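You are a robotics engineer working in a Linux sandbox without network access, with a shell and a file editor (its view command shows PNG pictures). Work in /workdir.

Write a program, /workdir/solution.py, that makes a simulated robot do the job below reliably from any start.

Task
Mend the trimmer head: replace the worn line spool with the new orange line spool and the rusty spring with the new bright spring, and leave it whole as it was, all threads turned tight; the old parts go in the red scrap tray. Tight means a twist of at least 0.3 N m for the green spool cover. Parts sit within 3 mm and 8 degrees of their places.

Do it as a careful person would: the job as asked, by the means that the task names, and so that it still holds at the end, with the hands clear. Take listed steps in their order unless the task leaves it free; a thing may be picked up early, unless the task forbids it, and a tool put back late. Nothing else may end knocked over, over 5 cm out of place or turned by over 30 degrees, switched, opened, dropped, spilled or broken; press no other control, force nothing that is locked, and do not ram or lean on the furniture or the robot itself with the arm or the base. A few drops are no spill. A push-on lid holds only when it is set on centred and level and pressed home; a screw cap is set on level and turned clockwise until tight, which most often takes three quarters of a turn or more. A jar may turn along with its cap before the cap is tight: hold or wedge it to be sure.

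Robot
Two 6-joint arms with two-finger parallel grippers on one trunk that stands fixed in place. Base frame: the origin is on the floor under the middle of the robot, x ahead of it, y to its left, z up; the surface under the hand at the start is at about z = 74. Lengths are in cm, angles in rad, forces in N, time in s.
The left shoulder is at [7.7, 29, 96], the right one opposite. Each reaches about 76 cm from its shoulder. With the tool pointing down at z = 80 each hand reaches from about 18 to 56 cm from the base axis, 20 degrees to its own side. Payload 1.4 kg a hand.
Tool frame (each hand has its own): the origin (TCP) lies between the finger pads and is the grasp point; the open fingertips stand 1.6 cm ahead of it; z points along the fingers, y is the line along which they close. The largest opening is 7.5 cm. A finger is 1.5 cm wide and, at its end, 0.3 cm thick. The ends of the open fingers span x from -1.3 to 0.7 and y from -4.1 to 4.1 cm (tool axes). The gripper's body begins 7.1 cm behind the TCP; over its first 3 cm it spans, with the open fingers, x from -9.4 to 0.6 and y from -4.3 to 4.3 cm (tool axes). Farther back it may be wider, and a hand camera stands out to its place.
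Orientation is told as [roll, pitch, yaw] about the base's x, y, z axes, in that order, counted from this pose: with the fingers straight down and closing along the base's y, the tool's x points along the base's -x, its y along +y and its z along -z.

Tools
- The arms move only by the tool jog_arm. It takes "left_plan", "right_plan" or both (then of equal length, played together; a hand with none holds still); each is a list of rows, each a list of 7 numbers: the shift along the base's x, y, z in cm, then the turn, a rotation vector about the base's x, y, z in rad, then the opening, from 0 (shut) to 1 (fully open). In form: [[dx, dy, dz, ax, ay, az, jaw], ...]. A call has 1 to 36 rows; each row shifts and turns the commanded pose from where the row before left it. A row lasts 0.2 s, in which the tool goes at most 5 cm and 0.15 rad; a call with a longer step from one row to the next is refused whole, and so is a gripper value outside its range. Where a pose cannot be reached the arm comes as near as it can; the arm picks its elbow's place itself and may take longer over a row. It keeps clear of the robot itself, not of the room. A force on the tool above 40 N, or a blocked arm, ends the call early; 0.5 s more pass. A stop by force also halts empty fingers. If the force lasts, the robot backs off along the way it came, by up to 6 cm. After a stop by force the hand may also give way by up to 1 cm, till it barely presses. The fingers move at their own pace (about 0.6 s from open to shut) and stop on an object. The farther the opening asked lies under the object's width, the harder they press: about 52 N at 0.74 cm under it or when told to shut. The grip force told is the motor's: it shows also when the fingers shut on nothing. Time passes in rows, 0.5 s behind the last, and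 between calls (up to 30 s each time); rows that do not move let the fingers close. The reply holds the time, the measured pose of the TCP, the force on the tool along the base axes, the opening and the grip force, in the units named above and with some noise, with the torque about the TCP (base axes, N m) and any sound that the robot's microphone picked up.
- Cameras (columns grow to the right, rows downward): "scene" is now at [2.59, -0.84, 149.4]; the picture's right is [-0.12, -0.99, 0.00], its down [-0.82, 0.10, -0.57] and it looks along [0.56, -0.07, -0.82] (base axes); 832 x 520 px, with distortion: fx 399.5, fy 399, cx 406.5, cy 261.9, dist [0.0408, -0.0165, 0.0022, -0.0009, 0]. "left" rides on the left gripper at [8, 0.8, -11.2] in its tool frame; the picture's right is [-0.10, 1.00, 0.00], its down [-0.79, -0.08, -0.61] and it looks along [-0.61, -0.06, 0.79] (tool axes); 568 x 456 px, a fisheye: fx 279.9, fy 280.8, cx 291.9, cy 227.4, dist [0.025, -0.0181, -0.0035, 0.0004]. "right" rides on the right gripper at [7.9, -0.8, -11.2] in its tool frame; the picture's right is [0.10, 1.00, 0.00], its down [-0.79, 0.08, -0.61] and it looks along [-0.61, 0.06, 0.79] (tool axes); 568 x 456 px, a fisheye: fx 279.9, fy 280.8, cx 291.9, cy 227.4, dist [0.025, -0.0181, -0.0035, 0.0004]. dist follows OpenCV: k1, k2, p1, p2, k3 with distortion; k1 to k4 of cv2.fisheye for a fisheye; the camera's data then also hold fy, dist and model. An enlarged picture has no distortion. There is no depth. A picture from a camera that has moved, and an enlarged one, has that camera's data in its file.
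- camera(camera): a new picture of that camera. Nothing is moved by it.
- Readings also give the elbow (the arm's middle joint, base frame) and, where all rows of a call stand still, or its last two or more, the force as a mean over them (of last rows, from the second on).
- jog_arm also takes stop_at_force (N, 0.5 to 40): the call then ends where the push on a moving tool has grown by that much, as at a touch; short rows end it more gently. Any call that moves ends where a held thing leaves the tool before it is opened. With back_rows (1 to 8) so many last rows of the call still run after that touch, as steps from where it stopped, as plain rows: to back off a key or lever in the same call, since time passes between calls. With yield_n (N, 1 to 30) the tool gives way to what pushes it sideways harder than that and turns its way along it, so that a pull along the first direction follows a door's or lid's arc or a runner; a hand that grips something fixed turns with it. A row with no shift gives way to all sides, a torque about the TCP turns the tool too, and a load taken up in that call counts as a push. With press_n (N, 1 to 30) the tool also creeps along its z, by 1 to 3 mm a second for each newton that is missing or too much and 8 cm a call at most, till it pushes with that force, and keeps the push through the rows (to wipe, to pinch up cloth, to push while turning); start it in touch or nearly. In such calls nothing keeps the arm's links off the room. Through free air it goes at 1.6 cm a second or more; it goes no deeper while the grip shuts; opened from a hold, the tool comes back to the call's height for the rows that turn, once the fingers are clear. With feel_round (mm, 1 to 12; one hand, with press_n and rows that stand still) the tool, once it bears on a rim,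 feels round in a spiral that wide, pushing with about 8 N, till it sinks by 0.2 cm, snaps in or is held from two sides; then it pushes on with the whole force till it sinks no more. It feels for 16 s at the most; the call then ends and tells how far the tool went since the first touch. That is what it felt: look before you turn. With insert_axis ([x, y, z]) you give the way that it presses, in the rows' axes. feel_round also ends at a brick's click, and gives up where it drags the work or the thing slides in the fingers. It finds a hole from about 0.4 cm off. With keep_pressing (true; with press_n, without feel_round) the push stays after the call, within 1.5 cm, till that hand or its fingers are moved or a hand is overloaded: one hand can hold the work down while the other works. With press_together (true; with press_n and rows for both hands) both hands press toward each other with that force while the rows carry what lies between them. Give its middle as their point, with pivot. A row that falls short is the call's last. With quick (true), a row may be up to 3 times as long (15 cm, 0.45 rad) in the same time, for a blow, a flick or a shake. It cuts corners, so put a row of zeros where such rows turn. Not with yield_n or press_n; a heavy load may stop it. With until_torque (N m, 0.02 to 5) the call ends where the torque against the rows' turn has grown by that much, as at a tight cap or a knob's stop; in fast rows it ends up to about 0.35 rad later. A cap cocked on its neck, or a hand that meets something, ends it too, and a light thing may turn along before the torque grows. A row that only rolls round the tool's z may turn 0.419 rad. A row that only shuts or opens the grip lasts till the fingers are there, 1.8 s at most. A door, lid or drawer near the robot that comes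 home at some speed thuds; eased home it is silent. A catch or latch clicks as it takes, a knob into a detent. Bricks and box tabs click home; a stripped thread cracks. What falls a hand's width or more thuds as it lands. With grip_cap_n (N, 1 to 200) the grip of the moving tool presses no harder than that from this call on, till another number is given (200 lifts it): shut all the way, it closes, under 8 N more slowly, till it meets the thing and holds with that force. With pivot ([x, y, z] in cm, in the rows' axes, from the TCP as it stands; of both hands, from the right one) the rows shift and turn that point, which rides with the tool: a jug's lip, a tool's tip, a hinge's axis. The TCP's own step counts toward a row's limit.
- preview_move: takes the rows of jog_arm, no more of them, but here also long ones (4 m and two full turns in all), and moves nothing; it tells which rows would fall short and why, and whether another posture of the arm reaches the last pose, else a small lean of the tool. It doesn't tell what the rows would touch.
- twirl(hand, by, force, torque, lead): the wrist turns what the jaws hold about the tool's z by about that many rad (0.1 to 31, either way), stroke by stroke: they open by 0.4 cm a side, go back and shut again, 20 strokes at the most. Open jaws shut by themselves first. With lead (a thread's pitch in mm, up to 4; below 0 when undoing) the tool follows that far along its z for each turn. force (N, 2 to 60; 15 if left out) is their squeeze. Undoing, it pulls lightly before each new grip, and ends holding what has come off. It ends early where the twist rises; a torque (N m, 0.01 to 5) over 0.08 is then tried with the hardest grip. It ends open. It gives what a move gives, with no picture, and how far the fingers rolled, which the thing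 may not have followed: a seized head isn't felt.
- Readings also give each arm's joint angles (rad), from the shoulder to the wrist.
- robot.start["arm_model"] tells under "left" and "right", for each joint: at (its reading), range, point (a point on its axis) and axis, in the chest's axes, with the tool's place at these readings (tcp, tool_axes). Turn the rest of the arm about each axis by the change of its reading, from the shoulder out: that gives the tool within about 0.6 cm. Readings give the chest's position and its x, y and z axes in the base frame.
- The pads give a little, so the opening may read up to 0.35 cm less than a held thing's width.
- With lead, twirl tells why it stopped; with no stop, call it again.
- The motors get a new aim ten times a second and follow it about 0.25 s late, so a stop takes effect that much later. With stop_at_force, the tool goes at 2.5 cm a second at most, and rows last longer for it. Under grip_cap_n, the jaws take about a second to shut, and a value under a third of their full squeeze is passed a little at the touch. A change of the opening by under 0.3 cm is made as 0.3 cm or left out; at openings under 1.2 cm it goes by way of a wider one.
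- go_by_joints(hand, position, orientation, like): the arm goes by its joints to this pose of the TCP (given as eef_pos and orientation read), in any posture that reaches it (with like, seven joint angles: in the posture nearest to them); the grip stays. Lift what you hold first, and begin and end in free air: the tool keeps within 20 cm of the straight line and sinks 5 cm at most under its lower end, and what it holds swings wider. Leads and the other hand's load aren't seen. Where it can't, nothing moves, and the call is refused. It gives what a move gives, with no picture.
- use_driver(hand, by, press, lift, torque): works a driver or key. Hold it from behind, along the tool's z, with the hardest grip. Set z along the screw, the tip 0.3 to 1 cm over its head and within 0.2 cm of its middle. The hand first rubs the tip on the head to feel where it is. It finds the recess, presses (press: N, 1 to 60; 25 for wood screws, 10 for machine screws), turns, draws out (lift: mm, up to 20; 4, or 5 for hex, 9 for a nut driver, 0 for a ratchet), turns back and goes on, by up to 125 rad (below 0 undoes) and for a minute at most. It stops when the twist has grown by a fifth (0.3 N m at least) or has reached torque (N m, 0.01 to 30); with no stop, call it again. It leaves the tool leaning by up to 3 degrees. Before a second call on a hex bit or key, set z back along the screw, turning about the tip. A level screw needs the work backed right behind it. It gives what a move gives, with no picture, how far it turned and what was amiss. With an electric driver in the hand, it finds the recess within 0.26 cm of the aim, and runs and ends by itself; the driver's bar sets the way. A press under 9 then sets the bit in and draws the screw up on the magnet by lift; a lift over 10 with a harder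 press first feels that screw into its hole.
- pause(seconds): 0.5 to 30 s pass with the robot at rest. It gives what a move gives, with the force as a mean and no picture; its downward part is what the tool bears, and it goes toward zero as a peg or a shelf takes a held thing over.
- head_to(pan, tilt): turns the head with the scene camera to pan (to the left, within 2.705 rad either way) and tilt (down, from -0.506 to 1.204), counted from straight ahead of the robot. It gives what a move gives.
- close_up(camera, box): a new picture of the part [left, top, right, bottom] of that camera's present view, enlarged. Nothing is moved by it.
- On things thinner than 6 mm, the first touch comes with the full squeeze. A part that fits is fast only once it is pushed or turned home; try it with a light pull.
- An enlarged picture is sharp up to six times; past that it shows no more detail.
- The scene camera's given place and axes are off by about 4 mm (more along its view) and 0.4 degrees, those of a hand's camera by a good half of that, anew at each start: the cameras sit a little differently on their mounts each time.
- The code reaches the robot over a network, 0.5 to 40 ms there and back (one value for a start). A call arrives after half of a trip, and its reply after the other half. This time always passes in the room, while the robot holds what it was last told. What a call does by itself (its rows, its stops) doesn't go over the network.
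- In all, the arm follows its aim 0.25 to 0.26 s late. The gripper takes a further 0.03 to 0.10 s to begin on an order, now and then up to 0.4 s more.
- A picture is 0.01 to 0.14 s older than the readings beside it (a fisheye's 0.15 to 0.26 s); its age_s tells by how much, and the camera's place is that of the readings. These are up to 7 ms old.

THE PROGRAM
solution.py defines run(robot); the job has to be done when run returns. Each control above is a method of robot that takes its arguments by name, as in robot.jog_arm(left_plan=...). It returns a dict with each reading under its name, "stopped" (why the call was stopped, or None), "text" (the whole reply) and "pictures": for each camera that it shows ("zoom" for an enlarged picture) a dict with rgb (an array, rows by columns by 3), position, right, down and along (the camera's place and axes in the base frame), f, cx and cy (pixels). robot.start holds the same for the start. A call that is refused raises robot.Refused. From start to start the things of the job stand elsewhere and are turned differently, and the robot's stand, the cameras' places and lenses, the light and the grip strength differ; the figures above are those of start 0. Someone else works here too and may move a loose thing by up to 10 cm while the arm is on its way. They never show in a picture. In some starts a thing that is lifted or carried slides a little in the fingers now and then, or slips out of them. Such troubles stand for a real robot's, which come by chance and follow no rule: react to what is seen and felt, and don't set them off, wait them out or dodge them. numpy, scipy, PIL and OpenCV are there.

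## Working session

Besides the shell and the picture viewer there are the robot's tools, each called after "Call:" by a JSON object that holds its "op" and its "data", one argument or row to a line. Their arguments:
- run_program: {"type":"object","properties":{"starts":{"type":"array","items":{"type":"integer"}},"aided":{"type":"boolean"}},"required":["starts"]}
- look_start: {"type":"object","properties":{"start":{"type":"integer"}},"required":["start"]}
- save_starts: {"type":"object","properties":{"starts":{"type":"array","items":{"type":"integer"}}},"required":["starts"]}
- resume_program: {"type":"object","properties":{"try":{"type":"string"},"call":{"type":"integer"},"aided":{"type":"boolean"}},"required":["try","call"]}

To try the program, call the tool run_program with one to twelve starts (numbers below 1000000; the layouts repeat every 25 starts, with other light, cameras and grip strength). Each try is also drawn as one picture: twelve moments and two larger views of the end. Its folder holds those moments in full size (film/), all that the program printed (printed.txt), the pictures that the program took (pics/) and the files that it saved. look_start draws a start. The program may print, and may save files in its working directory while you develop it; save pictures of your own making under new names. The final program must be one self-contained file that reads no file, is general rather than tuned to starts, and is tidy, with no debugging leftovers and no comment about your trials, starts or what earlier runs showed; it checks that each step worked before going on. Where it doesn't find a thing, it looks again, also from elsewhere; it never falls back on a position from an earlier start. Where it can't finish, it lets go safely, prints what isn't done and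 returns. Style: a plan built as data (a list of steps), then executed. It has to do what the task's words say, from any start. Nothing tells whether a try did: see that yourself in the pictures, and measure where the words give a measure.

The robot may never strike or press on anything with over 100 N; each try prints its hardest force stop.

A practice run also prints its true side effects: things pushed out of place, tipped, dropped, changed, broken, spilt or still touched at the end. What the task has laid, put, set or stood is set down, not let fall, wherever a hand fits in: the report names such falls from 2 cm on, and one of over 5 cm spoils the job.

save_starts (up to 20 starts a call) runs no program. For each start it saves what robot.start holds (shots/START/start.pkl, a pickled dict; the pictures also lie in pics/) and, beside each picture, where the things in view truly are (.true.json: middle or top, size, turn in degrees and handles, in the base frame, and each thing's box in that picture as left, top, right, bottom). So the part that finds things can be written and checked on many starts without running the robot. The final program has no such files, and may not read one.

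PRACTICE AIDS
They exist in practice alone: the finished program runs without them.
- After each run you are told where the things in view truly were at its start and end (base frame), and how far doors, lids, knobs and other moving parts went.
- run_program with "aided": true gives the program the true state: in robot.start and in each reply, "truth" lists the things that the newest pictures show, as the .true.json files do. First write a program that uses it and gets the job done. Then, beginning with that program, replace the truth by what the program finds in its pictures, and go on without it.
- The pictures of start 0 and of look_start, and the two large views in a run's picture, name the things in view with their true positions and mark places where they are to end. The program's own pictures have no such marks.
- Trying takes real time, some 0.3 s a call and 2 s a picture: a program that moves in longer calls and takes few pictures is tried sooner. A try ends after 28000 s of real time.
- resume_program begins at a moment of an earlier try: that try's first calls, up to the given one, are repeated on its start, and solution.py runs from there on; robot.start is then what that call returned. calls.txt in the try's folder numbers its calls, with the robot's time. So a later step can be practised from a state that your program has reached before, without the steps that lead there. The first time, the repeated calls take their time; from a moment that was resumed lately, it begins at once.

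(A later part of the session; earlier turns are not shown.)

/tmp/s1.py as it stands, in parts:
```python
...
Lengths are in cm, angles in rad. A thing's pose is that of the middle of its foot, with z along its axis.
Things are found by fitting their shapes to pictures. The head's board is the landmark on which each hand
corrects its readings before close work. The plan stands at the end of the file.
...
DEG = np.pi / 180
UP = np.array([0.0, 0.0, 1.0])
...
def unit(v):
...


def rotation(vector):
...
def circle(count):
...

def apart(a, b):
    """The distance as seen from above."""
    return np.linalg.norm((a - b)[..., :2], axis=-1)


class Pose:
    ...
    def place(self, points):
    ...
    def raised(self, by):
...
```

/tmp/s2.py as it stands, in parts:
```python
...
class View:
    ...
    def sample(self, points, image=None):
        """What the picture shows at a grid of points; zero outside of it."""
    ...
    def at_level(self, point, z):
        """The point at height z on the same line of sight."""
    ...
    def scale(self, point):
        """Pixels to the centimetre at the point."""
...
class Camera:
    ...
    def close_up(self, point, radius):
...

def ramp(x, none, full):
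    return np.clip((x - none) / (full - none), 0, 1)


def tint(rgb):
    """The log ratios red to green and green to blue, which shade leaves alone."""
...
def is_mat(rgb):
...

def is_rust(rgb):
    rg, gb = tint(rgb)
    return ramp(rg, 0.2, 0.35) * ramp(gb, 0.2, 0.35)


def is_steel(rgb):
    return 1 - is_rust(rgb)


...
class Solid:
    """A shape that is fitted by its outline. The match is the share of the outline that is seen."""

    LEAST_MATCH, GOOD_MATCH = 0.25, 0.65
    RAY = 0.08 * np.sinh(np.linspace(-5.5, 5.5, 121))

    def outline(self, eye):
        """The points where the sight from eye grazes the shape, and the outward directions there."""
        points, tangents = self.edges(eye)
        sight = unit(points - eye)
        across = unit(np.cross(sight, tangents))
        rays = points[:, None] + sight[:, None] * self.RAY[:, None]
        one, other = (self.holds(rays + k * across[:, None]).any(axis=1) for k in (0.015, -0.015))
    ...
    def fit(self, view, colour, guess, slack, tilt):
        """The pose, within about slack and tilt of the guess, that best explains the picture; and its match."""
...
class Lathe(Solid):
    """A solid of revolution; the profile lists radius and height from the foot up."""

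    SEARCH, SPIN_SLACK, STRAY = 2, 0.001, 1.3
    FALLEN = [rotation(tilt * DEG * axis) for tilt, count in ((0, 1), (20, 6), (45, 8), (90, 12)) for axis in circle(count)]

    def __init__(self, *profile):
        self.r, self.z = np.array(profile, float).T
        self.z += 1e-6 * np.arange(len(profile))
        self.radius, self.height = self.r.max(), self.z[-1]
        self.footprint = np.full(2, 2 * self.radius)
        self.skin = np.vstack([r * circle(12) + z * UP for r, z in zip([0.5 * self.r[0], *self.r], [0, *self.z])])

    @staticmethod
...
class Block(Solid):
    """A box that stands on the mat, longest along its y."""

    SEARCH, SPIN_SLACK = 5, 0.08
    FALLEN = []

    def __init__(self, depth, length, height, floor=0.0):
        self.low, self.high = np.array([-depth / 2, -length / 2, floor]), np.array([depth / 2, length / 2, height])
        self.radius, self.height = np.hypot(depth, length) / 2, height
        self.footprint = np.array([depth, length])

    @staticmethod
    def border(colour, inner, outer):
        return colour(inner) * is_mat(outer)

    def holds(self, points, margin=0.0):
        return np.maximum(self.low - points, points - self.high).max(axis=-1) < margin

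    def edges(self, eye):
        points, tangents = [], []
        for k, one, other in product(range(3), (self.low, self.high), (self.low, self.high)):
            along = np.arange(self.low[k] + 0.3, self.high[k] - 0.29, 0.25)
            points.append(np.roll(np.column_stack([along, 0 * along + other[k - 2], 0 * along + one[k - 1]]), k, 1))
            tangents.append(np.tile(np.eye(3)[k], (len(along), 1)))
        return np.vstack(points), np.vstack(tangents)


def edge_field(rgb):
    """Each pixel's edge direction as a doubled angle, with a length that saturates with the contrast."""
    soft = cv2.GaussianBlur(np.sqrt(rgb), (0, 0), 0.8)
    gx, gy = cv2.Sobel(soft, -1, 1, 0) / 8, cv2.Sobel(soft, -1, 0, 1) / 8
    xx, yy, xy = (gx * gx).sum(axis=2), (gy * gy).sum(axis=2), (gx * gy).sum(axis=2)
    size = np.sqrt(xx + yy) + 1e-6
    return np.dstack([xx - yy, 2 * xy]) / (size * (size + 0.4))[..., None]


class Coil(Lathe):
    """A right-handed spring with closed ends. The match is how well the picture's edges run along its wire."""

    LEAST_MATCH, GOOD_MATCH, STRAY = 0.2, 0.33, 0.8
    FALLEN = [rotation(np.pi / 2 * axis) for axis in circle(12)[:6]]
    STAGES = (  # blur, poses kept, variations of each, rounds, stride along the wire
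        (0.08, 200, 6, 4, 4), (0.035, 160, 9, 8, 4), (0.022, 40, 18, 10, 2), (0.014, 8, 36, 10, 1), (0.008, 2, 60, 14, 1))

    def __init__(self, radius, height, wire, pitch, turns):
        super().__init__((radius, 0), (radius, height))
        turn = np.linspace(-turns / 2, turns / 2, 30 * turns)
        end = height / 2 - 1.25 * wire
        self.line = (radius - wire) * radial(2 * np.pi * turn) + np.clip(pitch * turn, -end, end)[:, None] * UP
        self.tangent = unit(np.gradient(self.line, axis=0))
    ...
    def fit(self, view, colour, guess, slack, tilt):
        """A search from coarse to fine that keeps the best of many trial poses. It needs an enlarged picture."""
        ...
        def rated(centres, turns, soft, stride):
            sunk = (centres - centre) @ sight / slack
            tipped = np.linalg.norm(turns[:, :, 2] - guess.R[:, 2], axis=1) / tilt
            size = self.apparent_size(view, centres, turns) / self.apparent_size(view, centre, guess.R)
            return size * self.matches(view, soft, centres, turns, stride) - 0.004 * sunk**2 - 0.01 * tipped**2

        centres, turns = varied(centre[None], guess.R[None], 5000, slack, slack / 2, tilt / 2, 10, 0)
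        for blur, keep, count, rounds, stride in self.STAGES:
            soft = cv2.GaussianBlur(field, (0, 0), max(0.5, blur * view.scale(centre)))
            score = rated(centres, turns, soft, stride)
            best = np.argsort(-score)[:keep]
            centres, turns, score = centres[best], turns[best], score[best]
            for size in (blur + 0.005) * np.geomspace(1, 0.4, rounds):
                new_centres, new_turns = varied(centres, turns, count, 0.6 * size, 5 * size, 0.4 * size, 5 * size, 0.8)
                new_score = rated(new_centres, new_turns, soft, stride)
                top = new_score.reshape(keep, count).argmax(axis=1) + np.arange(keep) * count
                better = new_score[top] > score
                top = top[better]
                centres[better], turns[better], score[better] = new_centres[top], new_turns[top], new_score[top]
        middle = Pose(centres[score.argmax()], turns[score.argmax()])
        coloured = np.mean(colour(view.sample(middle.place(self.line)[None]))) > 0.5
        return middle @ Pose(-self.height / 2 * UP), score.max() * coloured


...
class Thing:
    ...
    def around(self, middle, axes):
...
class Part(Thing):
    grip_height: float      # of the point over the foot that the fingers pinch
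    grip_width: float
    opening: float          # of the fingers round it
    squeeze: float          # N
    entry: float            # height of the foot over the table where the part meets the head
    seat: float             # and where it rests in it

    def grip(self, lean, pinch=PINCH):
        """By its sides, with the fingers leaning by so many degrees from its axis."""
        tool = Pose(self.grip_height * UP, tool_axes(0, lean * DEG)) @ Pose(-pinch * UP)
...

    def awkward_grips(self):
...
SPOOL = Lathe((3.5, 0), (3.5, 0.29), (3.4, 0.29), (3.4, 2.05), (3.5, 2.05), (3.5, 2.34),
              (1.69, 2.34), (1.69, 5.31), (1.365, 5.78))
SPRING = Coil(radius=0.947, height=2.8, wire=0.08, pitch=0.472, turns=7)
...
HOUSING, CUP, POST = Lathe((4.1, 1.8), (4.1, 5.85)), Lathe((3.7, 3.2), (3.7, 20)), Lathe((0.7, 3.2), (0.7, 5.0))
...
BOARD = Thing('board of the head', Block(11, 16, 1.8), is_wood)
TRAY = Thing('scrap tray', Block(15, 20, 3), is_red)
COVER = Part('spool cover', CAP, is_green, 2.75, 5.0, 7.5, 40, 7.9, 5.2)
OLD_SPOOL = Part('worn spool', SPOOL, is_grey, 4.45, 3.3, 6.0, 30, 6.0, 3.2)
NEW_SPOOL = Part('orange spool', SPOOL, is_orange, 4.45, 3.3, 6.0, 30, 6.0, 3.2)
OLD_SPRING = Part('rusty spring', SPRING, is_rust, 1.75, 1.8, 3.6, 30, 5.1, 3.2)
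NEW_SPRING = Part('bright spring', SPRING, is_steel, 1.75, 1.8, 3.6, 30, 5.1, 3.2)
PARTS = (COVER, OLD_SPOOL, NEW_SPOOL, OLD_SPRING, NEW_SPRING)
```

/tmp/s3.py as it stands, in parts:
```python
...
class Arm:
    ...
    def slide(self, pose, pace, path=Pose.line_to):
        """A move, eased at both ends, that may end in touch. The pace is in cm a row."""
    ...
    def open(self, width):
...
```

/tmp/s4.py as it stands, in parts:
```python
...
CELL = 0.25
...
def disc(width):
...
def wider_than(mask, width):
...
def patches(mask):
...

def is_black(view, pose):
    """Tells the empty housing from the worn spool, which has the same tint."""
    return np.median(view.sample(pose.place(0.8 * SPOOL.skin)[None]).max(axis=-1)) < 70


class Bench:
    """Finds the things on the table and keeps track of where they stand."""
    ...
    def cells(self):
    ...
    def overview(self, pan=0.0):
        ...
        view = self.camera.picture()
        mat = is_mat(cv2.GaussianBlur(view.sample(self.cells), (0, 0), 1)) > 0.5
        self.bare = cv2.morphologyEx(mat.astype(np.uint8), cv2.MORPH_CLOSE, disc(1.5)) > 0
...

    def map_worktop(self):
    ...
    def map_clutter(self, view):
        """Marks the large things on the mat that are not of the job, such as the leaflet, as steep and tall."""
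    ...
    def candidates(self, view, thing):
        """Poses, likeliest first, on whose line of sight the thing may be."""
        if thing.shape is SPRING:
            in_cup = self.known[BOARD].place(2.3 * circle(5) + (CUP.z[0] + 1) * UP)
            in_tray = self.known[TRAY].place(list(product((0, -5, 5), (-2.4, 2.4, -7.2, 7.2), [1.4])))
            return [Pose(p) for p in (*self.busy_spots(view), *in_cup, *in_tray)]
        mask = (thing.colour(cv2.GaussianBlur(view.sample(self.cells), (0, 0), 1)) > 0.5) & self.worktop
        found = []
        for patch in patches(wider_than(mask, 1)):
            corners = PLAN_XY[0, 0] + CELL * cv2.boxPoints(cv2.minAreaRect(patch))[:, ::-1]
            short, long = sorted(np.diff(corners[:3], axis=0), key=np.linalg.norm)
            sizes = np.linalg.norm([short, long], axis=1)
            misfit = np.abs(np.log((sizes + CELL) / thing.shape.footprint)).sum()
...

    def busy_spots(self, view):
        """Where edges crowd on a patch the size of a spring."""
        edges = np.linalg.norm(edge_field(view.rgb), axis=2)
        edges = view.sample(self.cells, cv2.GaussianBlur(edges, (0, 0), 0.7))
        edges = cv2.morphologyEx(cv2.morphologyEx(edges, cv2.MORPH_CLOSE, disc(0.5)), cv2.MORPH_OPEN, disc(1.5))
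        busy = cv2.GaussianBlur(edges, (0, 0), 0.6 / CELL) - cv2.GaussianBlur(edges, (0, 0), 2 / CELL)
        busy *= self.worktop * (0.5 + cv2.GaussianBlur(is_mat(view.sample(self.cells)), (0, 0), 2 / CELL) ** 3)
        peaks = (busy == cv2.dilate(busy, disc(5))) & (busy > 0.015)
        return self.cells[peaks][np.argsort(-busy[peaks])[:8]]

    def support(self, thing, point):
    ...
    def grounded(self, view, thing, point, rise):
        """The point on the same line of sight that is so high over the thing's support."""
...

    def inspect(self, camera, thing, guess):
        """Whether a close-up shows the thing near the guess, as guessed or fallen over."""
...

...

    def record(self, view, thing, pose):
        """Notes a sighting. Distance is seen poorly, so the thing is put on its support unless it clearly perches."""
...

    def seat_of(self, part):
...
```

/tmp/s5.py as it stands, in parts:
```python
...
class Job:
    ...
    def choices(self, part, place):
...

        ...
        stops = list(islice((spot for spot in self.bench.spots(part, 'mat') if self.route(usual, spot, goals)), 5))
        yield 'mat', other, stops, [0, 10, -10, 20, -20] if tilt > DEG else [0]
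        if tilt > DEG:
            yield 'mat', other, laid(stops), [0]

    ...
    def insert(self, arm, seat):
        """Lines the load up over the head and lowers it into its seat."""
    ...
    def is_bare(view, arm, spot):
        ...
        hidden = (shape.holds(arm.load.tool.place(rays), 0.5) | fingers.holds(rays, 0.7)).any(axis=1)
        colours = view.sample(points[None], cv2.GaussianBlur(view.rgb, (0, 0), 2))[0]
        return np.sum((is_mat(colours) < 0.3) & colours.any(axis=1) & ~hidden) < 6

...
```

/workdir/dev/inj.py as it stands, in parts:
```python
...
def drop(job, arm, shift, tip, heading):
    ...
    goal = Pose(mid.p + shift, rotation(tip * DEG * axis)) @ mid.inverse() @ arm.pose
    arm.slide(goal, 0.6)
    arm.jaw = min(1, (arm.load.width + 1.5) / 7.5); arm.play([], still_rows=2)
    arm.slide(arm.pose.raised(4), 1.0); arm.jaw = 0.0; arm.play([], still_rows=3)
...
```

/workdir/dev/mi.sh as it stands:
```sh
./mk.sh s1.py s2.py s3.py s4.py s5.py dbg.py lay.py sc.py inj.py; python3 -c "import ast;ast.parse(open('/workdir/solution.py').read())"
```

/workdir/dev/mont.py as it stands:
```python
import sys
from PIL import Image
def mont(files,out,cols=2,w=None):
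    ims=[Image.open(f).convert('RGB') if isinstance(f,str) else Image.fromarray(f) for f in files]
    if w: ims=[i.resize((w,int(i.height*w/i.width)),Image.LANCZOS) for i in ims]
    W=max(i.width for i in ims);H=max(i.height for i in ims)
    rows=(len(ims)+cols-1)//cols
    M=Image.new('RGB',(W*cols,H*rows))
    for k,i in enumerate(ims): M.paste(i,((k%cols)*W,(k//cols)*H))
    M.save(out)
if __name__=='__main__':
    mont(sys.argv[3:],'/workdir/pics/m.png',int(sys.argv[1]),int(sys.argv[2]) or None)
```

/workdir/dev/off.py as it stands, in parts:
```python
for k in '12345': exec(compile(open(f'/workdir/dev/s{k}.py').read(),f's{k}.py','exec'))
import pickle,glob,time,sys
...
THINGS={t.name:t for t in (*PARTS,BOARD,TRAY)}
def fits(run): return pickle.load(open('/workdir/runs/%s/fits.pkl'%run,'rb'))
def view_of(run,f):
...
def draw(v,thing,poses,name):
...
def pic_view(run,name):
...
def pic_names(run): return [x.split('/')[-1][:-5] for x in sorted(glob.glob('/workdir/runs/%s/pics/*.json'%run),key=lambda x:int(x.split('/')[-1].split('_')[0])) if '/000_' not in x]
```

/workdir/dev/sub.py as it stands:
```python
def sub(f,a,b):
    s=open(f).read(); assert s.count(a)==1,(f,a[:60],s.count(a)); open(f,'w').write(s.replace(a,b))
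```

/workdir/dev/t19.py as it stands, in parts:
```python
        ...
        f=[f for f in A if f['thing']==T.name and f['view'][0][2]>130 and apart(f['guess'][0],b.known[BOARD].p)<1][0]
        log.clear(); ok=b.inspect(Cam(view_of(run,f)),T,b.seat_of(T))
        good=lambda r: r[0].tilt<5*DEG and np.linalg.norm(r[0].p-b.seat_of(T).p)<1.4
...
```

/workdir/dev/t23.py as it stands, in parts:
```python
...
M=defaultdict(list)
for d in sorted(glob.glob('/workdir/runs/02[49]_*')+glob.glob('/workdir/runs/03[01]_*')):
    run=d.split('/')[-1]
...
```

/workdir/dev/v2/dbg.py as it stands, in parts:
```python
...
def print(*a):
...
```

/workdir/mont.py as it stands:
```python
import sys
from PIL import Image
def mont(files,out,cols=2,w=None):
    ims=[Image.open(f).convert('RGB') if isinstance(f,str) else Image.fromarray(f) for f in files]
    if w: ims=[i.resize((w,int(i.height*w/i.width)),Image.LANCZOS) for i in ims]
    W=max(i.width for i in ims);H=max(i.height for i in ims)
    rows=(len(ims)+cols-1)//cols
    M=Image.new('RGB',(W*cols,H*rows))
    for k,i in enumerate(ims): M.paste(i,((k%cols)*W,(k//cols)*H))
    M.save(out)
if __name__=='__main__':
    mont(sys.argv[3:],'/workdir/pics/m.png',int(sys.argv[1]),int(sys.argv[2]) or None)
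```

```bash
cd /workdir/dev && cat > /tmp/ed.py <<'EOF'
import sys; sys.path.insert(0,'/workdir/dev')
from sub import sub
sub('s2.py','''def is_rust(rgb):
    rg, gb = tint(rgb)
    return ramp(rg, 0.2, 0.35) * ramp(gb, 0.2, 0.35)


def is_steel(rgb):
    return 1 - is_rust(rgb)
''','''def is_rusty(wire):
    """Judges the colours along a wire as a whole, since much of it may be hidden or in shade."""
    rg, gb = tint(wire)
    return np.mean(ramp(rg, 0.2, 0.35) * ramp(gb, 0.2, 0.35)) > 0.2


def is_bright(wire):
    return not is_rusty(wire)
''')
sub('s2.py','''        coloured = np.mean(colour(view.sample(middle.place(self.line)[None]))) > 0.5
''','''        coloured = colour(view.sample(middle.place(self.line)[None]))
''')
sub('s2.py','''    LEAST_MATCH, GOOD_MATCH = 0.25, 0.65
''','''    LEAST_MATCH = 0.25      # enough where the thing is expected
    FAIR_MATCH = 0.46       # enough anywhere
    GOOD_MATCH = 0.65       # no other pose need be tried
''')
sub('s2.py','''    SEARCH, SPIN_SLACK, STRAY = 2, 0.001, 1.3
    FALLEN = [rotation(tilt * DEG * axis) for tilt, count in ((0, 1), (20, 6), (45, 8), (90, 12)) for axis in circle(count)]
''','''    SEARCH, SPIN_SLACK, STRAY = 2, 0.001, 1.3
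    FALLEN = [np.eye(3), *tilted(20, 6), *tilted(45, 8), *tilted(90, 12)]
''')
sub('s2.py','''        self.footprint = np.full(2, 2 * self.radius)
''','')
sub('s2.py','''    SEARCH, SPIN_SLACK = 5, 0.08
''','''    SEARCH, SPIN_SLACK, FAIR_MATCH = 5, 0.08, 0.35
''')
sub('s2.py','''    LEAST_MATCH, GOOD_MATCH, STRAY = 0.2, 0.33, 0.8
    FALLEN = [rotation(np.pi / 2 * axis) for axis in circle(12)[:6]]
''','''    LEAST_MATCH, FAIR_MATCH, GOOD_MATCH, STRAY = 0.2, 0.24, 0.33, 0.8
    FALLEN = [*tilted(90, 12)[:6], *tilted(50, 8)]
''')
sub('s2.py',"SPRING, is_rust,","SPRING, is_rusty,")
sub('s2.py',"SPRING, is_steel,","SPRING, is_bright,")
sub('s1.py','''def apart(a, b):''','''def tilted(degrees, count):
    """Axes that are tilted by so much, in so many directions."""
    return rotation(degrees * DEG * circle(count))


def apart(a, b):''')
# tips
sub('s2.py','''    seat: float             # and where it rests in it
''','''    seat: float             # and where it rests in it
    steady: int             # the tilt in degrees from which it still settles on its foot
''')
sub('s2.py',"40, 7.9, 5.2)","40, 7.9, 5.2, 50)")
sub('s2.py',"is_grey, 4.45, 3.3, 6.0, 30, 6.0, 3.2)","is_grey, 4.45, 3.3, 6.0, 30, 6.0, 3.2, 30)")
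sub('s2.py',"is_orange, 4.45, 3.3, 6.0, 30, 6.0, 3.2)","is_orange, 4.45, 3.3, 6.0, 30, 6.0, 3.2, 30)")
sub('s2.py',"is_rusty, 1.75, 1.8, 3.6, 30, 5.1, 3.2)","is_rusty, 1.75, 1.8, 3.6, 30, 5.1, 3.2, 20)")
sub('s2.py',"is_bright, 1.75, 1.8, 3.6, 30, 5.1, 3.2)","is_bright, 1.75, 1.8, 3.6, 30, 5.1, 3.2, 20)")
sub('s5.py','''        yield 'mat', other, stops, [0, 10, -10, 20, -20] if tilt > DEG else [0]
        if tilt > DEG:
''','''        yield 'mat', other, stops, sorted(range(-part.steady, part.steady + 1, 10), key=abs) if tilt > DEG else [0]
        if tilt > DEG and part is not COVER:
''')
# candidates
sub('s4.py','''        if thing.shape is SPRING:
            in_cup = self.known[BOARD].place(2.3 * circle(5) + (CUP.z[0] + 1) * UP)
            in_tray = self.known[TRAY].place(list(product((0, -5, 5), (-2.4, 2.4, -7.2, 7.2), [1.4])))
            return [Pose(p) for p in (*self.busy_spots(view), *in_cup, *in_tray)]
        mask = (thing.colour(cv2.GaussianBlur(view.sample(self.cells), (0, 0), 1)) > 0.5) & self.worktop
        found = []
        for patch in patches(wider_than(mask, 1)):
''','''        if thing.shape is SPRING:
            in_cup = self.known[BOARD].place(2.3 * circle(5) + (CUP.z[0] + 1) * UP)
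            in_tray = self.known[TRAY].place(list(product((0, -5, 5), (-2.4, 2.4, -7.2, 7.2), [1.4])))
            return [Pose(p) for p in (*self.busy_spots(view), *in_cup, *in_tray)]
        coloured = thing.colour(blurred(view.sample(self.cells), 1)) * self.worktop
        if thing in PARTS:
            return [Pose(p) for p in self.peaks(standing_out(coloured, thing.shape) * self.worktop)]
        found = []
        for patch in patches(wider_than(coloured > 0.5, 1)):
''')
sub('s4.py','''        edges = view.sample(self.cells, cv2.GaussianBlur(edges, (0, 0), 0.7))
''','''        edges = view.sample(self.cells, blurred(edges, 0.7))
''')
sub('s4.py','''        busy = cv2.GaussianBlur(edges, (0, 0), 0.6 / CELL) - cv2.GaussianBlur(edges, (0, 0), 2 / CELL)
        busy *= self.worktop * (0.5 + cv2.GaussianBlur(is_mat(view.sample(self.cells)), (0, 0), 2 / CELL) ** 3)
        peaks = (busy == cv2.dilate(busy, disc(5))) & (busy > 0.015)
        return self.cells[peaks][np.argsort(-busy[peaks])[:8]]
''','''        on_mat = blurred(is_mat(view.sample(self.cells)), 2 / CELL)
        return self.peaks(standing_out(edges, SPRING) * self.worktop * (0.5 + on_mat**3))

    def peaks(self, score):
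        top = (score == cv2.dilate(score, disc(5))) & (score > 0.015)
        return self.cells[top][np.argsort(-score[top])[:8]]
''')
sub('s4.py','''def is_black(''','''def standing_out(score, shape):
    """By how much the score on a patch the size of the shape exceeds that around it."""
    return blurred(score, 0.6 * shape.radius / CELL) - blurred(score, 2 * shape.radius / CELL)


def is_black(''')
sub('s4.py',"mat = is_mat(cv2.GaussianBlur(view.sample(self.cells), (0, 0), 1)) > 0.5","mat = is_mat(blurred(view.sample(self.cells), 1)) > 0.5")
sub('s2.py',"soft = cv2.GaussianBlur(np.sqrt(rgb), (0, 0), 0.8)","soft = blurred(np.sqrt(rgb), 0.8)")
sub('s2.py',"soft = cv2.GaussianBlur(field, (0, 0), max(0.5, blur * view.scale(centre)))","soft = blurred(field, max(0.5, blur * view.scale(centre)))")
sub('s5.py',"cv2.GaussianBlur(view.rgb, (0, 0), 2)","blurred(view.rgb, 2)")
sub('s2.py','''def ramp(''','''def blurred(image, by):
    return cv2.GaussianBlur(image, (0, 0), by)


def ramp(''')
s=open('s4.py').read(); a=s.index('    def inspect('); b=s.index('    def record(')
s=s[:a]+'''    def inspect(self, camera, thing, guess, enough):
        """Whether a close-up shows the thing near the guess: as guessed with enough of a match, or fallen over."""
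        shape, middle = thing.shape, thing.middle(guess)
        view = camera.close_up(middle, shape.radius + 3)
        trials = [(guess, slack, 0.03, enough, 1.0) for slack in (0.6, 1.2)]
        trials += [(thing.around(middle, axes), shape.STRAY, 0.3, shape.FAIR_MATCH, 0.8) for axes in shape.FALLEN]
        best, credit = None, 0.0
        for trial, slack, tilt, needed, odds in trials:
            pose, match = shape.fit(view, thing.colour, trial, slack, tilt)
            if match >= needed and odds * match > credit and not (thing is OLD_SPOOL and is_black(view, pose)):
                best, credit = pose, odds * match
            if credit >= shape.GOOD_MATCH:
                break
        if best:
            self.record(view, thing, best)
        return best is not None

    def search(self, camera, view, thing):
        """Whether the thing is found in the view."""
        for spot in self.candidates(view, thing):
            guess = thing.around(self.grounded(view, thing, spot.p, thing.shape.height / 2), spot.R)
            with suppress(OutOfView):
                if self.inspect(camera, thing, guess, thing.shape.FAIR_MATCH):
                    return True
        return False

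    def confirm(self, thing):
        """Whether the thing is where it was last seen or put."""
        if self.gaze != 0:
            self.overview()
        return thing in self.known and self.inspect(self.camera, thing, self.known[thing], thing.shape.LEAST_MATCH)

'''+s[b:]
open('s4.py','w').write(s)
EOF
python3 /tmp/ed.py && cat > t24.py <<'EOF'
exec(open('off.py').read())
# rank of the true place among the candidates, in the first and last overview of each run
class R:
    def __init__(s,pic): s.pic=pic
    def head_to(s,**k): pass
    def pause(s,**k): pass
    def camera(s,**k): return {'pictures':{'scene':s.pic}}
for d in sorted(glob.glob('/workdir/runs/02[49]_*'))+['031_start1']:
    run=d.split('/')[-1]; A=fits(run); N=pic_names(run); S=[k for k,n in enumerate(N) if n.endswith('scene')]
    r=R(pic_view(run,N[S[0]])[1]); b=Bench(r); v=b.overview(); b.map_worktop()
    o=[]
    for T in (BOARD,TRAY):
        fb=max([x for x in A if x['thing']==T.name and x['view'][0][2]>130],key=lambda f:f['match']); c=b.candidates(v,T); b.record(view_of(run,fb),T,Pose(*fb['fit']))
        o.append('%.1f'%apart(c[0].p,b.known[T].p))
        if T is BOARD: b.map_clutter(v)
    for k,things in ((S[0],(COVER,NEW_SPOOL,NEW_SPRING)),(S[-1] if run[:3]!='031' else N.index('289_scene'),(COVER,NEW_SPOOL,OLD_SPOOL))):
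        r.pic=pic_view(run,N[k])[1]; v=b.overview()
        for T in things:
            t=min([f for f in A if f['thing']==T.name and f['truth'] and f['view'][0][2]>130],key=lambda f:abs(f['k']-k))['truth'][0]
            e=[apart(v.at_level(c.p,t[2]),np.array(t)) for c in b.candidates(v,T)]
            o.append('%s %d/%d %.1f'%(T.name[:6],np.argmin(e),len(e),min(e)))
    print(run[4:],' | '.join(o),flush=True)
EOF
timeout 550 python3 t24.py
```

```text
start1 0.6 | 1.7 | spool  0/2 2.2 | orange 0/3 0.8 | bright 0/25 0.9 | spool  0/2 0.1 | orange 0/4 0.5 | worn s 0/8 1.5
start10 0.9 | 1.7 | spool  0/3 2.3 | orange 0/3 1.0 | bright 0/25 1.3 | spool  0/3 0.9 | orange 0/4 0.8 | worn s 0/8 1.8
start11 0.7 | 1.7 | spool  0/2 1.7 | orange 0/3 0.7 | bright 0/25 1.6 | spool  0/2 0.5 | orange 0/4 0.3 | worn s 0/8 0.7
start12 0.4 | 1.7 | spool  0/2 2.7 | orange 0/3 1.7 | bright 0/25 2.0 | spool  0/2 1.3 | orange 0/4 1.0 | worn s 0/8 2.0
start15 0.4 | 1.6 | spool  0/3 2.2 | orange 0/2 1.5 | bright 1/25 0.1 | spool  0/3 0.9 | orange 0/3 0.6 | worn s 0/8 1.0
start2 0.5 | 1.8 | spool  0/2 2.3 | orange 0/4 1.0 | bright 0/25 1.1 | spool  0/2 0.9 | orange 0/5 0.8 | worn s 0/8 1.8
start3 0.4 | 1.7 | spool  0/2 1.8 | orange 0/3 1.1 | bright 0/25 0.4 | spool  0/2 0.5 | orange 0/4 0.1 | worn s 0/8 1.1
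start5 0.8 | 1.7 | spool  0/3 1.6 | orange 0/3 0.5 | bright 0/25 2.0 | spool  0/3 0.6 | orange 0/4 0.4 | worn s 0/8 1.1
start6 0.6 | 1.8 | spool  0/2 2.1 | orange 0/2 1.0 | bright 0/25 1.7 | spool  0/2 0.9 | orange 0/3 1.0 | worn s 0/8 1.7
start7 0.7 | 1.6 | spool  0/3 3.2 | orange 0/3 1.9 | bright 0/25 2.1 | spool  0/3 1.8 | orange 0/3 1.6 | worn s 0/8 2.3
start8 0.6 | 1.6 | spool  0/2 2.0 | orange 0/3 0.9 | bright 0/25 1.4 | spool  0/2 0.9 | orange 0/3 1.0 | worn s 0/8 1.7
start9 0.5 | 1.5 | spool  0/3 2.1 | orange 0/3 0.7 | bright 0/25 1.1 | spool  0/2 0.4 | orange 0/4 0.4 | worn s 0/8 1.1
start16 0.6 | 1.7 | spool  0/2 1.8 | orange 0/2 0.5 | bright 0/25 0.2 | spool  0/2 0.4 | orange 0/3 0.2 | worn s 0/8 1.3
start17 0.6 | 1.5 | spool  0/2 1.7 | orange 0/3 0.8 | bright 1/25 1.6 | spool  0/2 0.6 | orange 0/4 0.5 | worn s 0/8 0.7
start18 0.4 | 1.5 | spool  0/2 2.0 | orange 0/3 1.5 | bright 0/25 1.1 | spool  0/2 1.2 | orange 0/4 1.0 | worn s 0/8 0.5
start19 0.7 | 1.9 | spool  0/3 1.6 | orange 0/2 0.2 | bright 0/25 1.2 | spool  0/3 0.6 | orange 0/3 0.5 | worn s 0/8 1.3
start20 0.2 | 2.1 | spool  0/2 2.2 | orange 0/2 1.2 | bright 0/25 1.0 | spool  0/2 0.9 | orange 0/3 0.7 | worn s 0/8 1.8
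start21 0.9 | 1.7 | spool  0/2 2.1 | orange 0/3 1.1 | bright 0/25 1.5 | spool  0/2 0.8 | orange 0/4 0.7 | worn s 0/8 1.4
start22 0.5 | 1.4 | spool  0/3 2.8 | orange 0/3 2.1 | bright 1/25 0.9 | spool  0/3 1.0 | orange 0/4 1.2 | worn s 0/8 1.8
start23 0.5 | 1.9 | spool  0/2 2.0 | orange 0/2 1.5 | bright 1/25 0.8 | spool  0/2 0.7 | orange 0/3 0.5 | worn s 0/8 1.5
start24 0.5 | 1.9 | spool  0/2 1.3 | orange 0/2 0.5 | bright 0/25 1.1 | spool  0/2 0.3 | orange 0/3 0.5 | worn s 0/8 0.9
start29 0.7 | 1.5 | spool  0/2 2.1 | orange 0/3 1.0 | bright 0/25 1.4 | spool  0/2 0.8 | orange 0/4 0.5 | worn s 0/8 1.1
start39 0.8 | 2.2 | spool  0/1 0.8 | orange 0/2 0.5 | bright 0/25 2.3 | spool  0/1 0.5 | orange 0/3 1.2 | worn s 0/8 1.1
start50 0.4 | 1.8 | spool  0/2 2.0 | orange 0/2 1.2 | bright 0/25 0.6 | spool  0/2 0.9 | orange 0/4 0.5 | worn s 0/8 1.6
start1 0.6 | 1.7 | spool  0/2 2.2 | orange 0/4 0.8 | bright 0/25 1.1 | spool  0/2 0.5 | orange 0/5 0.8 | worn s 0/8 1.1
```

```bash
cd /workdir/dev && python3 - <<'EOF'
from sub import sub
sub('inj.py','''    arm.slide(goal, 0.6)
''','''    if shift[2] > 0.6: arm.slide(arm.pose.raised(shift[2]), 0.6)
    arm.slide(goal, 0.6)
''')
EOF
cat > sc.py <<'EOF'
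SCENS = {
 1: [('lifted', OLD_SPOOL, [3, -12.5, 2], 0, 0), ('lifted', OLD_SPRING, [0, -6.5, 1.5], 0, 0)],
 2: [('lifted', OLD_SPOOL, [0, -9, 2], 0, 0), ('pick', NEW_SPRING, [0, -8, 5], 0, 0)],
 3: [('lifted', COVER, [-12, 0, 0.7], 0, 0), ('lifted', OLD_SPRING, [2, -15, 2], 0, 0)],
 4: [('pick', NEW_SPOOL, [0, -10, 5], 0, 0), ('lifted', COVER, [1.5, 0, 0], 0, 0)],
 5: [('pick', OLD_SPRING, [0, -2.2, -0.5], -55, 0), ('insert', COVER, [0, 0.5, 0], 0, 0)],
 6: [('pick', OLD_SPRING, [-1.8, 0, 0], 45, 90), ('insert', NEW_SPOOL, [0.8, 0, 0], 0, 0)],
 7: [('lifted', COVER, [-8, 0, 0.7], 0, 0), ('insert', NEW_SPRING, [0, -2.2, -1], -55, 0)],
 8: [('pick', OLD_SPRING, [0.3, 0, 1.5], 0, 0), ('insert', NEW_SPRING, [0.4, 0, 0.5], 0, 0)],
 9: [('pick', OLD_SPRING, [-0.4, 0.2, 1.0], 8, 0), ('insert', NEW_SPOOL, [0, 7, 1], 0, 0)],
 13: [('pick', OLD_SPRING, [0, 0.5, 1.0], 0, 0), ('insert', NEW_SPRING, [0, 6, 1], 0, 0)],
 14: [('lifted', OLD_SPOOL, [2, -27, 2], 0, 0), ('insert', NEW_SPRING, [-0.5, 0, 0], 0, 0)],
 23: [('lifted', OLD_SPRING, [2, -30, 2], 0, 0), ('insert', NEW_SPOOL, [0, 3, 1], 0, 0)],
}
EOF
./mi.sh && timeout 400 python3 t18.py
```

```text
Traceback (most recent call last):
  File "/workdir/dev/t18.py", line 13, in <module>
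    t=time.time(); b.known.pop(T,0); ok=b.inspect(Cam(v),T,g)
                                        ~~~~~~~~~^^^^^^^^^^^^
TypeError: Bench.inspect() missing 1 required positional argument: 'enough'
```

```bash
cd /workdir/dev && sed -i 's/b.inspect(Cam(v),T,g)/b.inspect(Cam(v),T,g,T.shape.LEAST_MATCH)/' t18.py && sed -i 's/T,b.seat_of(T))$/T,b.seat_of(T),0.25)/' t19.py && timeout 500 python3 t18.py
```

```text
030_start1 spool cover (array([49.97,  0.2 , 82.86]), 23) ([50.2, 3.3, 82.5], 23.0, 24) 0s
030_start1 spool cover (array([49.84,  0.21, 83.08]), 22) ([50.2, 3.3, 82.5], 23.0, 24) 0s
030_start9 worn spool (array([51.04, -1.68, 82.74]), 0) ([50.9, 11.4, 82.9], -89.0, 3) 0s
030_start9 worn spool (array([51.04, -1.63, 82.74]), 0) ([50.9, 11.4, 82.9], -89.0, 3) 0s
030_start14 worn spool False ([50.8, -28.8, 77.8], -93.0, 16) 4s
030_start14 worn spool False ([50.8, -28.8, 77.8], -93.0, 16) 4s
030_start5 orange spool (array([50.13,  0.59, 82.74]), 0) ([50.0, 3.6, 82.9], 158.0, 3) 0s
030_start5 orange spool (array([50.17,  0.58, 82.74]), 0) ([50.0, 3.6, 82.9], 158.0, 3) 0s
030_start6 rusty spring (array([49.02, -1.63, 78.6 ]), 0) ([49.0, -8.6, 78.6], -79.0, 0) 7s
030_start6 rusty spring (array([49.01, -1.63, 78.6 ]), 0) ([49.0, -8.6, 78.6], -79.0, 0) 7s
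030_start8 bright spring (array([49.06,  0.93, 78.87]), 36) ([48.5, 3.9, 78.6], -82.0, 0) 6s
030_start8 bright spring (array([49.04,  0.93, 78.89]), 36) ([48.5, 3.9, 78.6], -82.0, 0) 6s
030_start3 spool cover (array([50.98, -0.  , 80.8 ]), 0) ([51.0, 3.0, 80.8], -16.0, 0) 0s
030_start3 spool cover (array([50.98, -0.  , 80.8 ]), 0) ([51.0, 3.0, 80.8], -16.0, 0) 0s
030_start2 worn spool (array([51.13, -0.03, 80.09]), 0) ([51.1, 3.0, 80.1], -94.0, 0) 4s
030_start2 worn spool (array([49.56, -0.12, 82.2 ]), 0) ([51.1, 3.0, 80.1], -94.0, 0) 4s
```

```bash
cd /workdir/dev && python3 - <<'EOF'
from sub import sub
sub('s2.py',"FALLEN = [*tilted(90, 12)[:6], *tilted(50, 8)]","FALLEN = [np.eye(3), *tilted(90, 12)[:6], *tilted(50, 8)]")
sub('s4.py','''            self.record(view, thing, best)
        return best is not None
''','''            self.record(view, thing, best)
            if credit < shape.GOOD_MATCH and apart(thing.middle(self.known[thing]), middle) > 1:
                return self.inspect(camera, thing, self.known[thing], shape.LEAST_MATCH)
        return best is not None
''')
EOF
./mi.sh && timeout 500 python3 t18.py
```

```text
030_start1 spool cover (array([49.97,  0.2 , 82.86]), 23) ([50.2, 3.3, 82.5], 23.0, 24) 0s
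030_start1 spool cover (array([49.84,  0.21, 83.08]), 22) ([50.2, 3.3, 82.5], 23.0, 24) 0s
030_start9 worn spool (array([51.04, -1.68, 82.74]), 0) ([50.9, 11.4, 82.9], -89.0, 3) 0s
030_start9 worn spool (array([51.04, -1.63, 82.74]), 0) ([50.9, 11.4, 82.9], -89.0, 3) 0s
030_start14 worn spool False ([50.8, -28.8, 77.8], -93.0, 16) 4s
030_start14 worn spool False ([50.8, -28.8, 77.8], -93.0, 16) 4s
030_start5 orange spool (array([50.13,  0.59, 82.74]), 0) ([50.0, 3.6, 82.9], 158.0, 3) 0s
030_start5 orange spool (array([50.17,  0.58, 82.74]), 0) ([50.0, 3.6, 82.9], 158.0, 3) 0s
030_start6 rusty spring (array([49.02, -1.63, 78.6 ]), 0) ([49.0, -8.6, 78.6], -79.0, 0) 14s
030_start6 rusty spring (array([49.  , -1.63, 78.6 ]), 0) ([49.0, -8.6, 78.6], -79.0, 0) 13s
030_start8 bright spring (array([49.06,  0.93, 78.87]), 36) ([48.5, 3.9, 78.6], -82.0, 0) 6s
030_start8 bright spring (array([49.04,  0.93, 78.89]), 36) ([48.5, 3.9, 78.6], -82.0, 0) 6s
030_start3 spool cover (array([50.98, -0.  , 80.8 ]), 0) ([51.0, 3.0, 80.8], -16.0, 0) 0s
030_start3 spool cover (array([50.98, -0.  , 80.8 ]), 0) ([51.0, 3.0, 80.8], -16.0, 0) 0s
030_start2 worn spool (array([51.13, -0.03, 80.09]), 0) ([51.1, 3.0, 80.1], -94.0, 0) 4s
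030_start2 worn spool (array([49.56, -0.12, 82.2 ]), 0) ([51.1, 3.0, 80.1], -94.0, 0) 4s
```

```bash
cd /workdir/dev && cat > t25.py <<'EOF'
exec(open('off.py').read())
class Cam:
    def __init__(s,v): s.v=v
    def close_up(s,*a): return s.v
f0=Coil.fit; log=[]
def spy(s,*a):
    r=f0(s,*a); log.append('%.2f@%d'%(r[1],r[0].tilt/DEG)); return r
Coil.fit=spy
names=[]
for run,th,n in [('030_start8','bright spring',292),('031_start6','rusty spring',240),('031_start5','rusty spring',240)]:
    A=fits(run); T=THINGS[th]
    F=[f for f in A if f['thing']==th and f['n']>n and f['view'][0][2]>130]
    F=[f for f in F if f['n']<F[0]['n']+12]
    f=max(F,key=lambda f:f['match']); v=view_of(run,f)
    b=Bench(None); fb=max([x for x in A if x['thing']==BOARD.name and x['view'][0][2]>130],key=lambda f:f['match']); b.record(view_of(run,fb),BOARD,Pose(*fb['fit']))
    log.clear(); ok=b.inspect(Cam(v),T,b.seat_of(T),0.2); print(run,f['truth'],b.known[BOARD].p,ok and T.middle(b.known[T]),log)
    draw(v,T,[b.known[T]] if ok else [],'c%d'%len(names)); names.append('pics/c%d.png'%len(names))
import os; os.system('cd /workdir; python3 mont.py 3 480 '+' '.join(names))
EOF
timeout 500 python3 t25.py
```

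```text
030_start8 ([48.5, 3.9, 78.6], -82.0, 0) [51.19  3.81 73.69] [49.25  4.75 78.57] ['0.31@1', '0.31@1', '0.38@14', '0.14@96', '0.17@76', '0.20@88', '0.26@111', '0.23@112', '0.14@69', '0.20@21', '0.21@58', '0.24@52', '0.21@52', '0.15@24', '0.37@38', '0.49@36']
031_start6 ([49.6, -8.4, 78.8], -68.0, 51) [51.32 -6.17 73.71] [49.89 -7.58 78.52] ['0.10@0', '0.11@0', '0.20@37', '0.20@104', '0.00@71', '0.00@66', '0.24@85', '0.31@87', '0.29@82', '0.00@52', '0.00@57', '0.26@58', '0.44@51']
031_start5 ([49.8, 1.1, 78.6], -86.0, 0) [51.2   3.34 74.12] [50.    1.45 78.72] ['0.38@0']
```

View /workdir/pics/m.png

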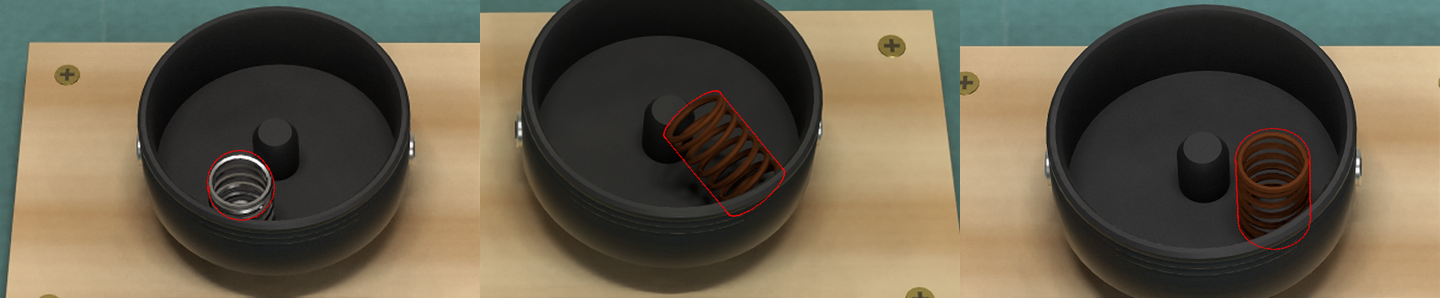

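```bash
cd /workdir/dev && python3 - <<'EOF'
from sub import sub
sub('s2.py',"FALLEN = [np.eye(3), *tilted(90, 12)[:6], *tilted(50, 8)]","FALLEN = [*tilted(90, 12)[:6], *tilted(50, 8)]")
sub('s4.py','''            if credit < shape.GOOD_MATCH and apart(thing.middle(self.known[thing]), middle) > 1:
                return self.inspect(camera, thing, self.known[thing], shape.LEAST_MATCH)
''','')
sub('s4.py','''def is_black(view, pose):
    """Tells the empty housing from the worn spool, which has the same tint."""
    return np.median(view.sample(pose.place(0.8 * SPOOL.skin)[None]).max(axis=-1)) < 70
''','''def is_lookalike(view, thing, pose):
    """Any ring looks like a spring that leans toward the camera, and the black housing has the worn spool's tint."""
    if thing.shape is SPRING:
        return pose.tilt > 5 * DEG and abs(pose.R[:, 2] @ unit(pose.p - view.pose.p)) > 0.93
    return thing is OLD_SPOOL and np.median(view.sample(pose.place(0.8 * SPOOL.skin)[None]).max(axis=-1)) < 70
''')
sub('s4.py',"not (thing is OLD_SPOOL and is_black(view, pose))","not is_lookalike(view, thing, pose)")
EOF
./mi.sh && timeout 500 python3 t25.py | cut -c1-110
```

```text
030_start8 ([48.5, 3.9, 78.6], -82.0, 0) [51.19  3.81 73.69] [48.96  4.72 78.29] ['0.31@1', '0.31@1', '0.14@96
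031_start6 ([49.6, -8.4, 78.8], -68.0, 51) [51.32 -6.17 73.71] [49.89 -7.58 78.52] ['0.10@0', '0.11@0', '0.20@
031_start5 ([49.8, 1.1, 78.6], -86.0, 0) [51.2   3.34 74.12] [50.    1.45 78.72] ['0.38@0']
```

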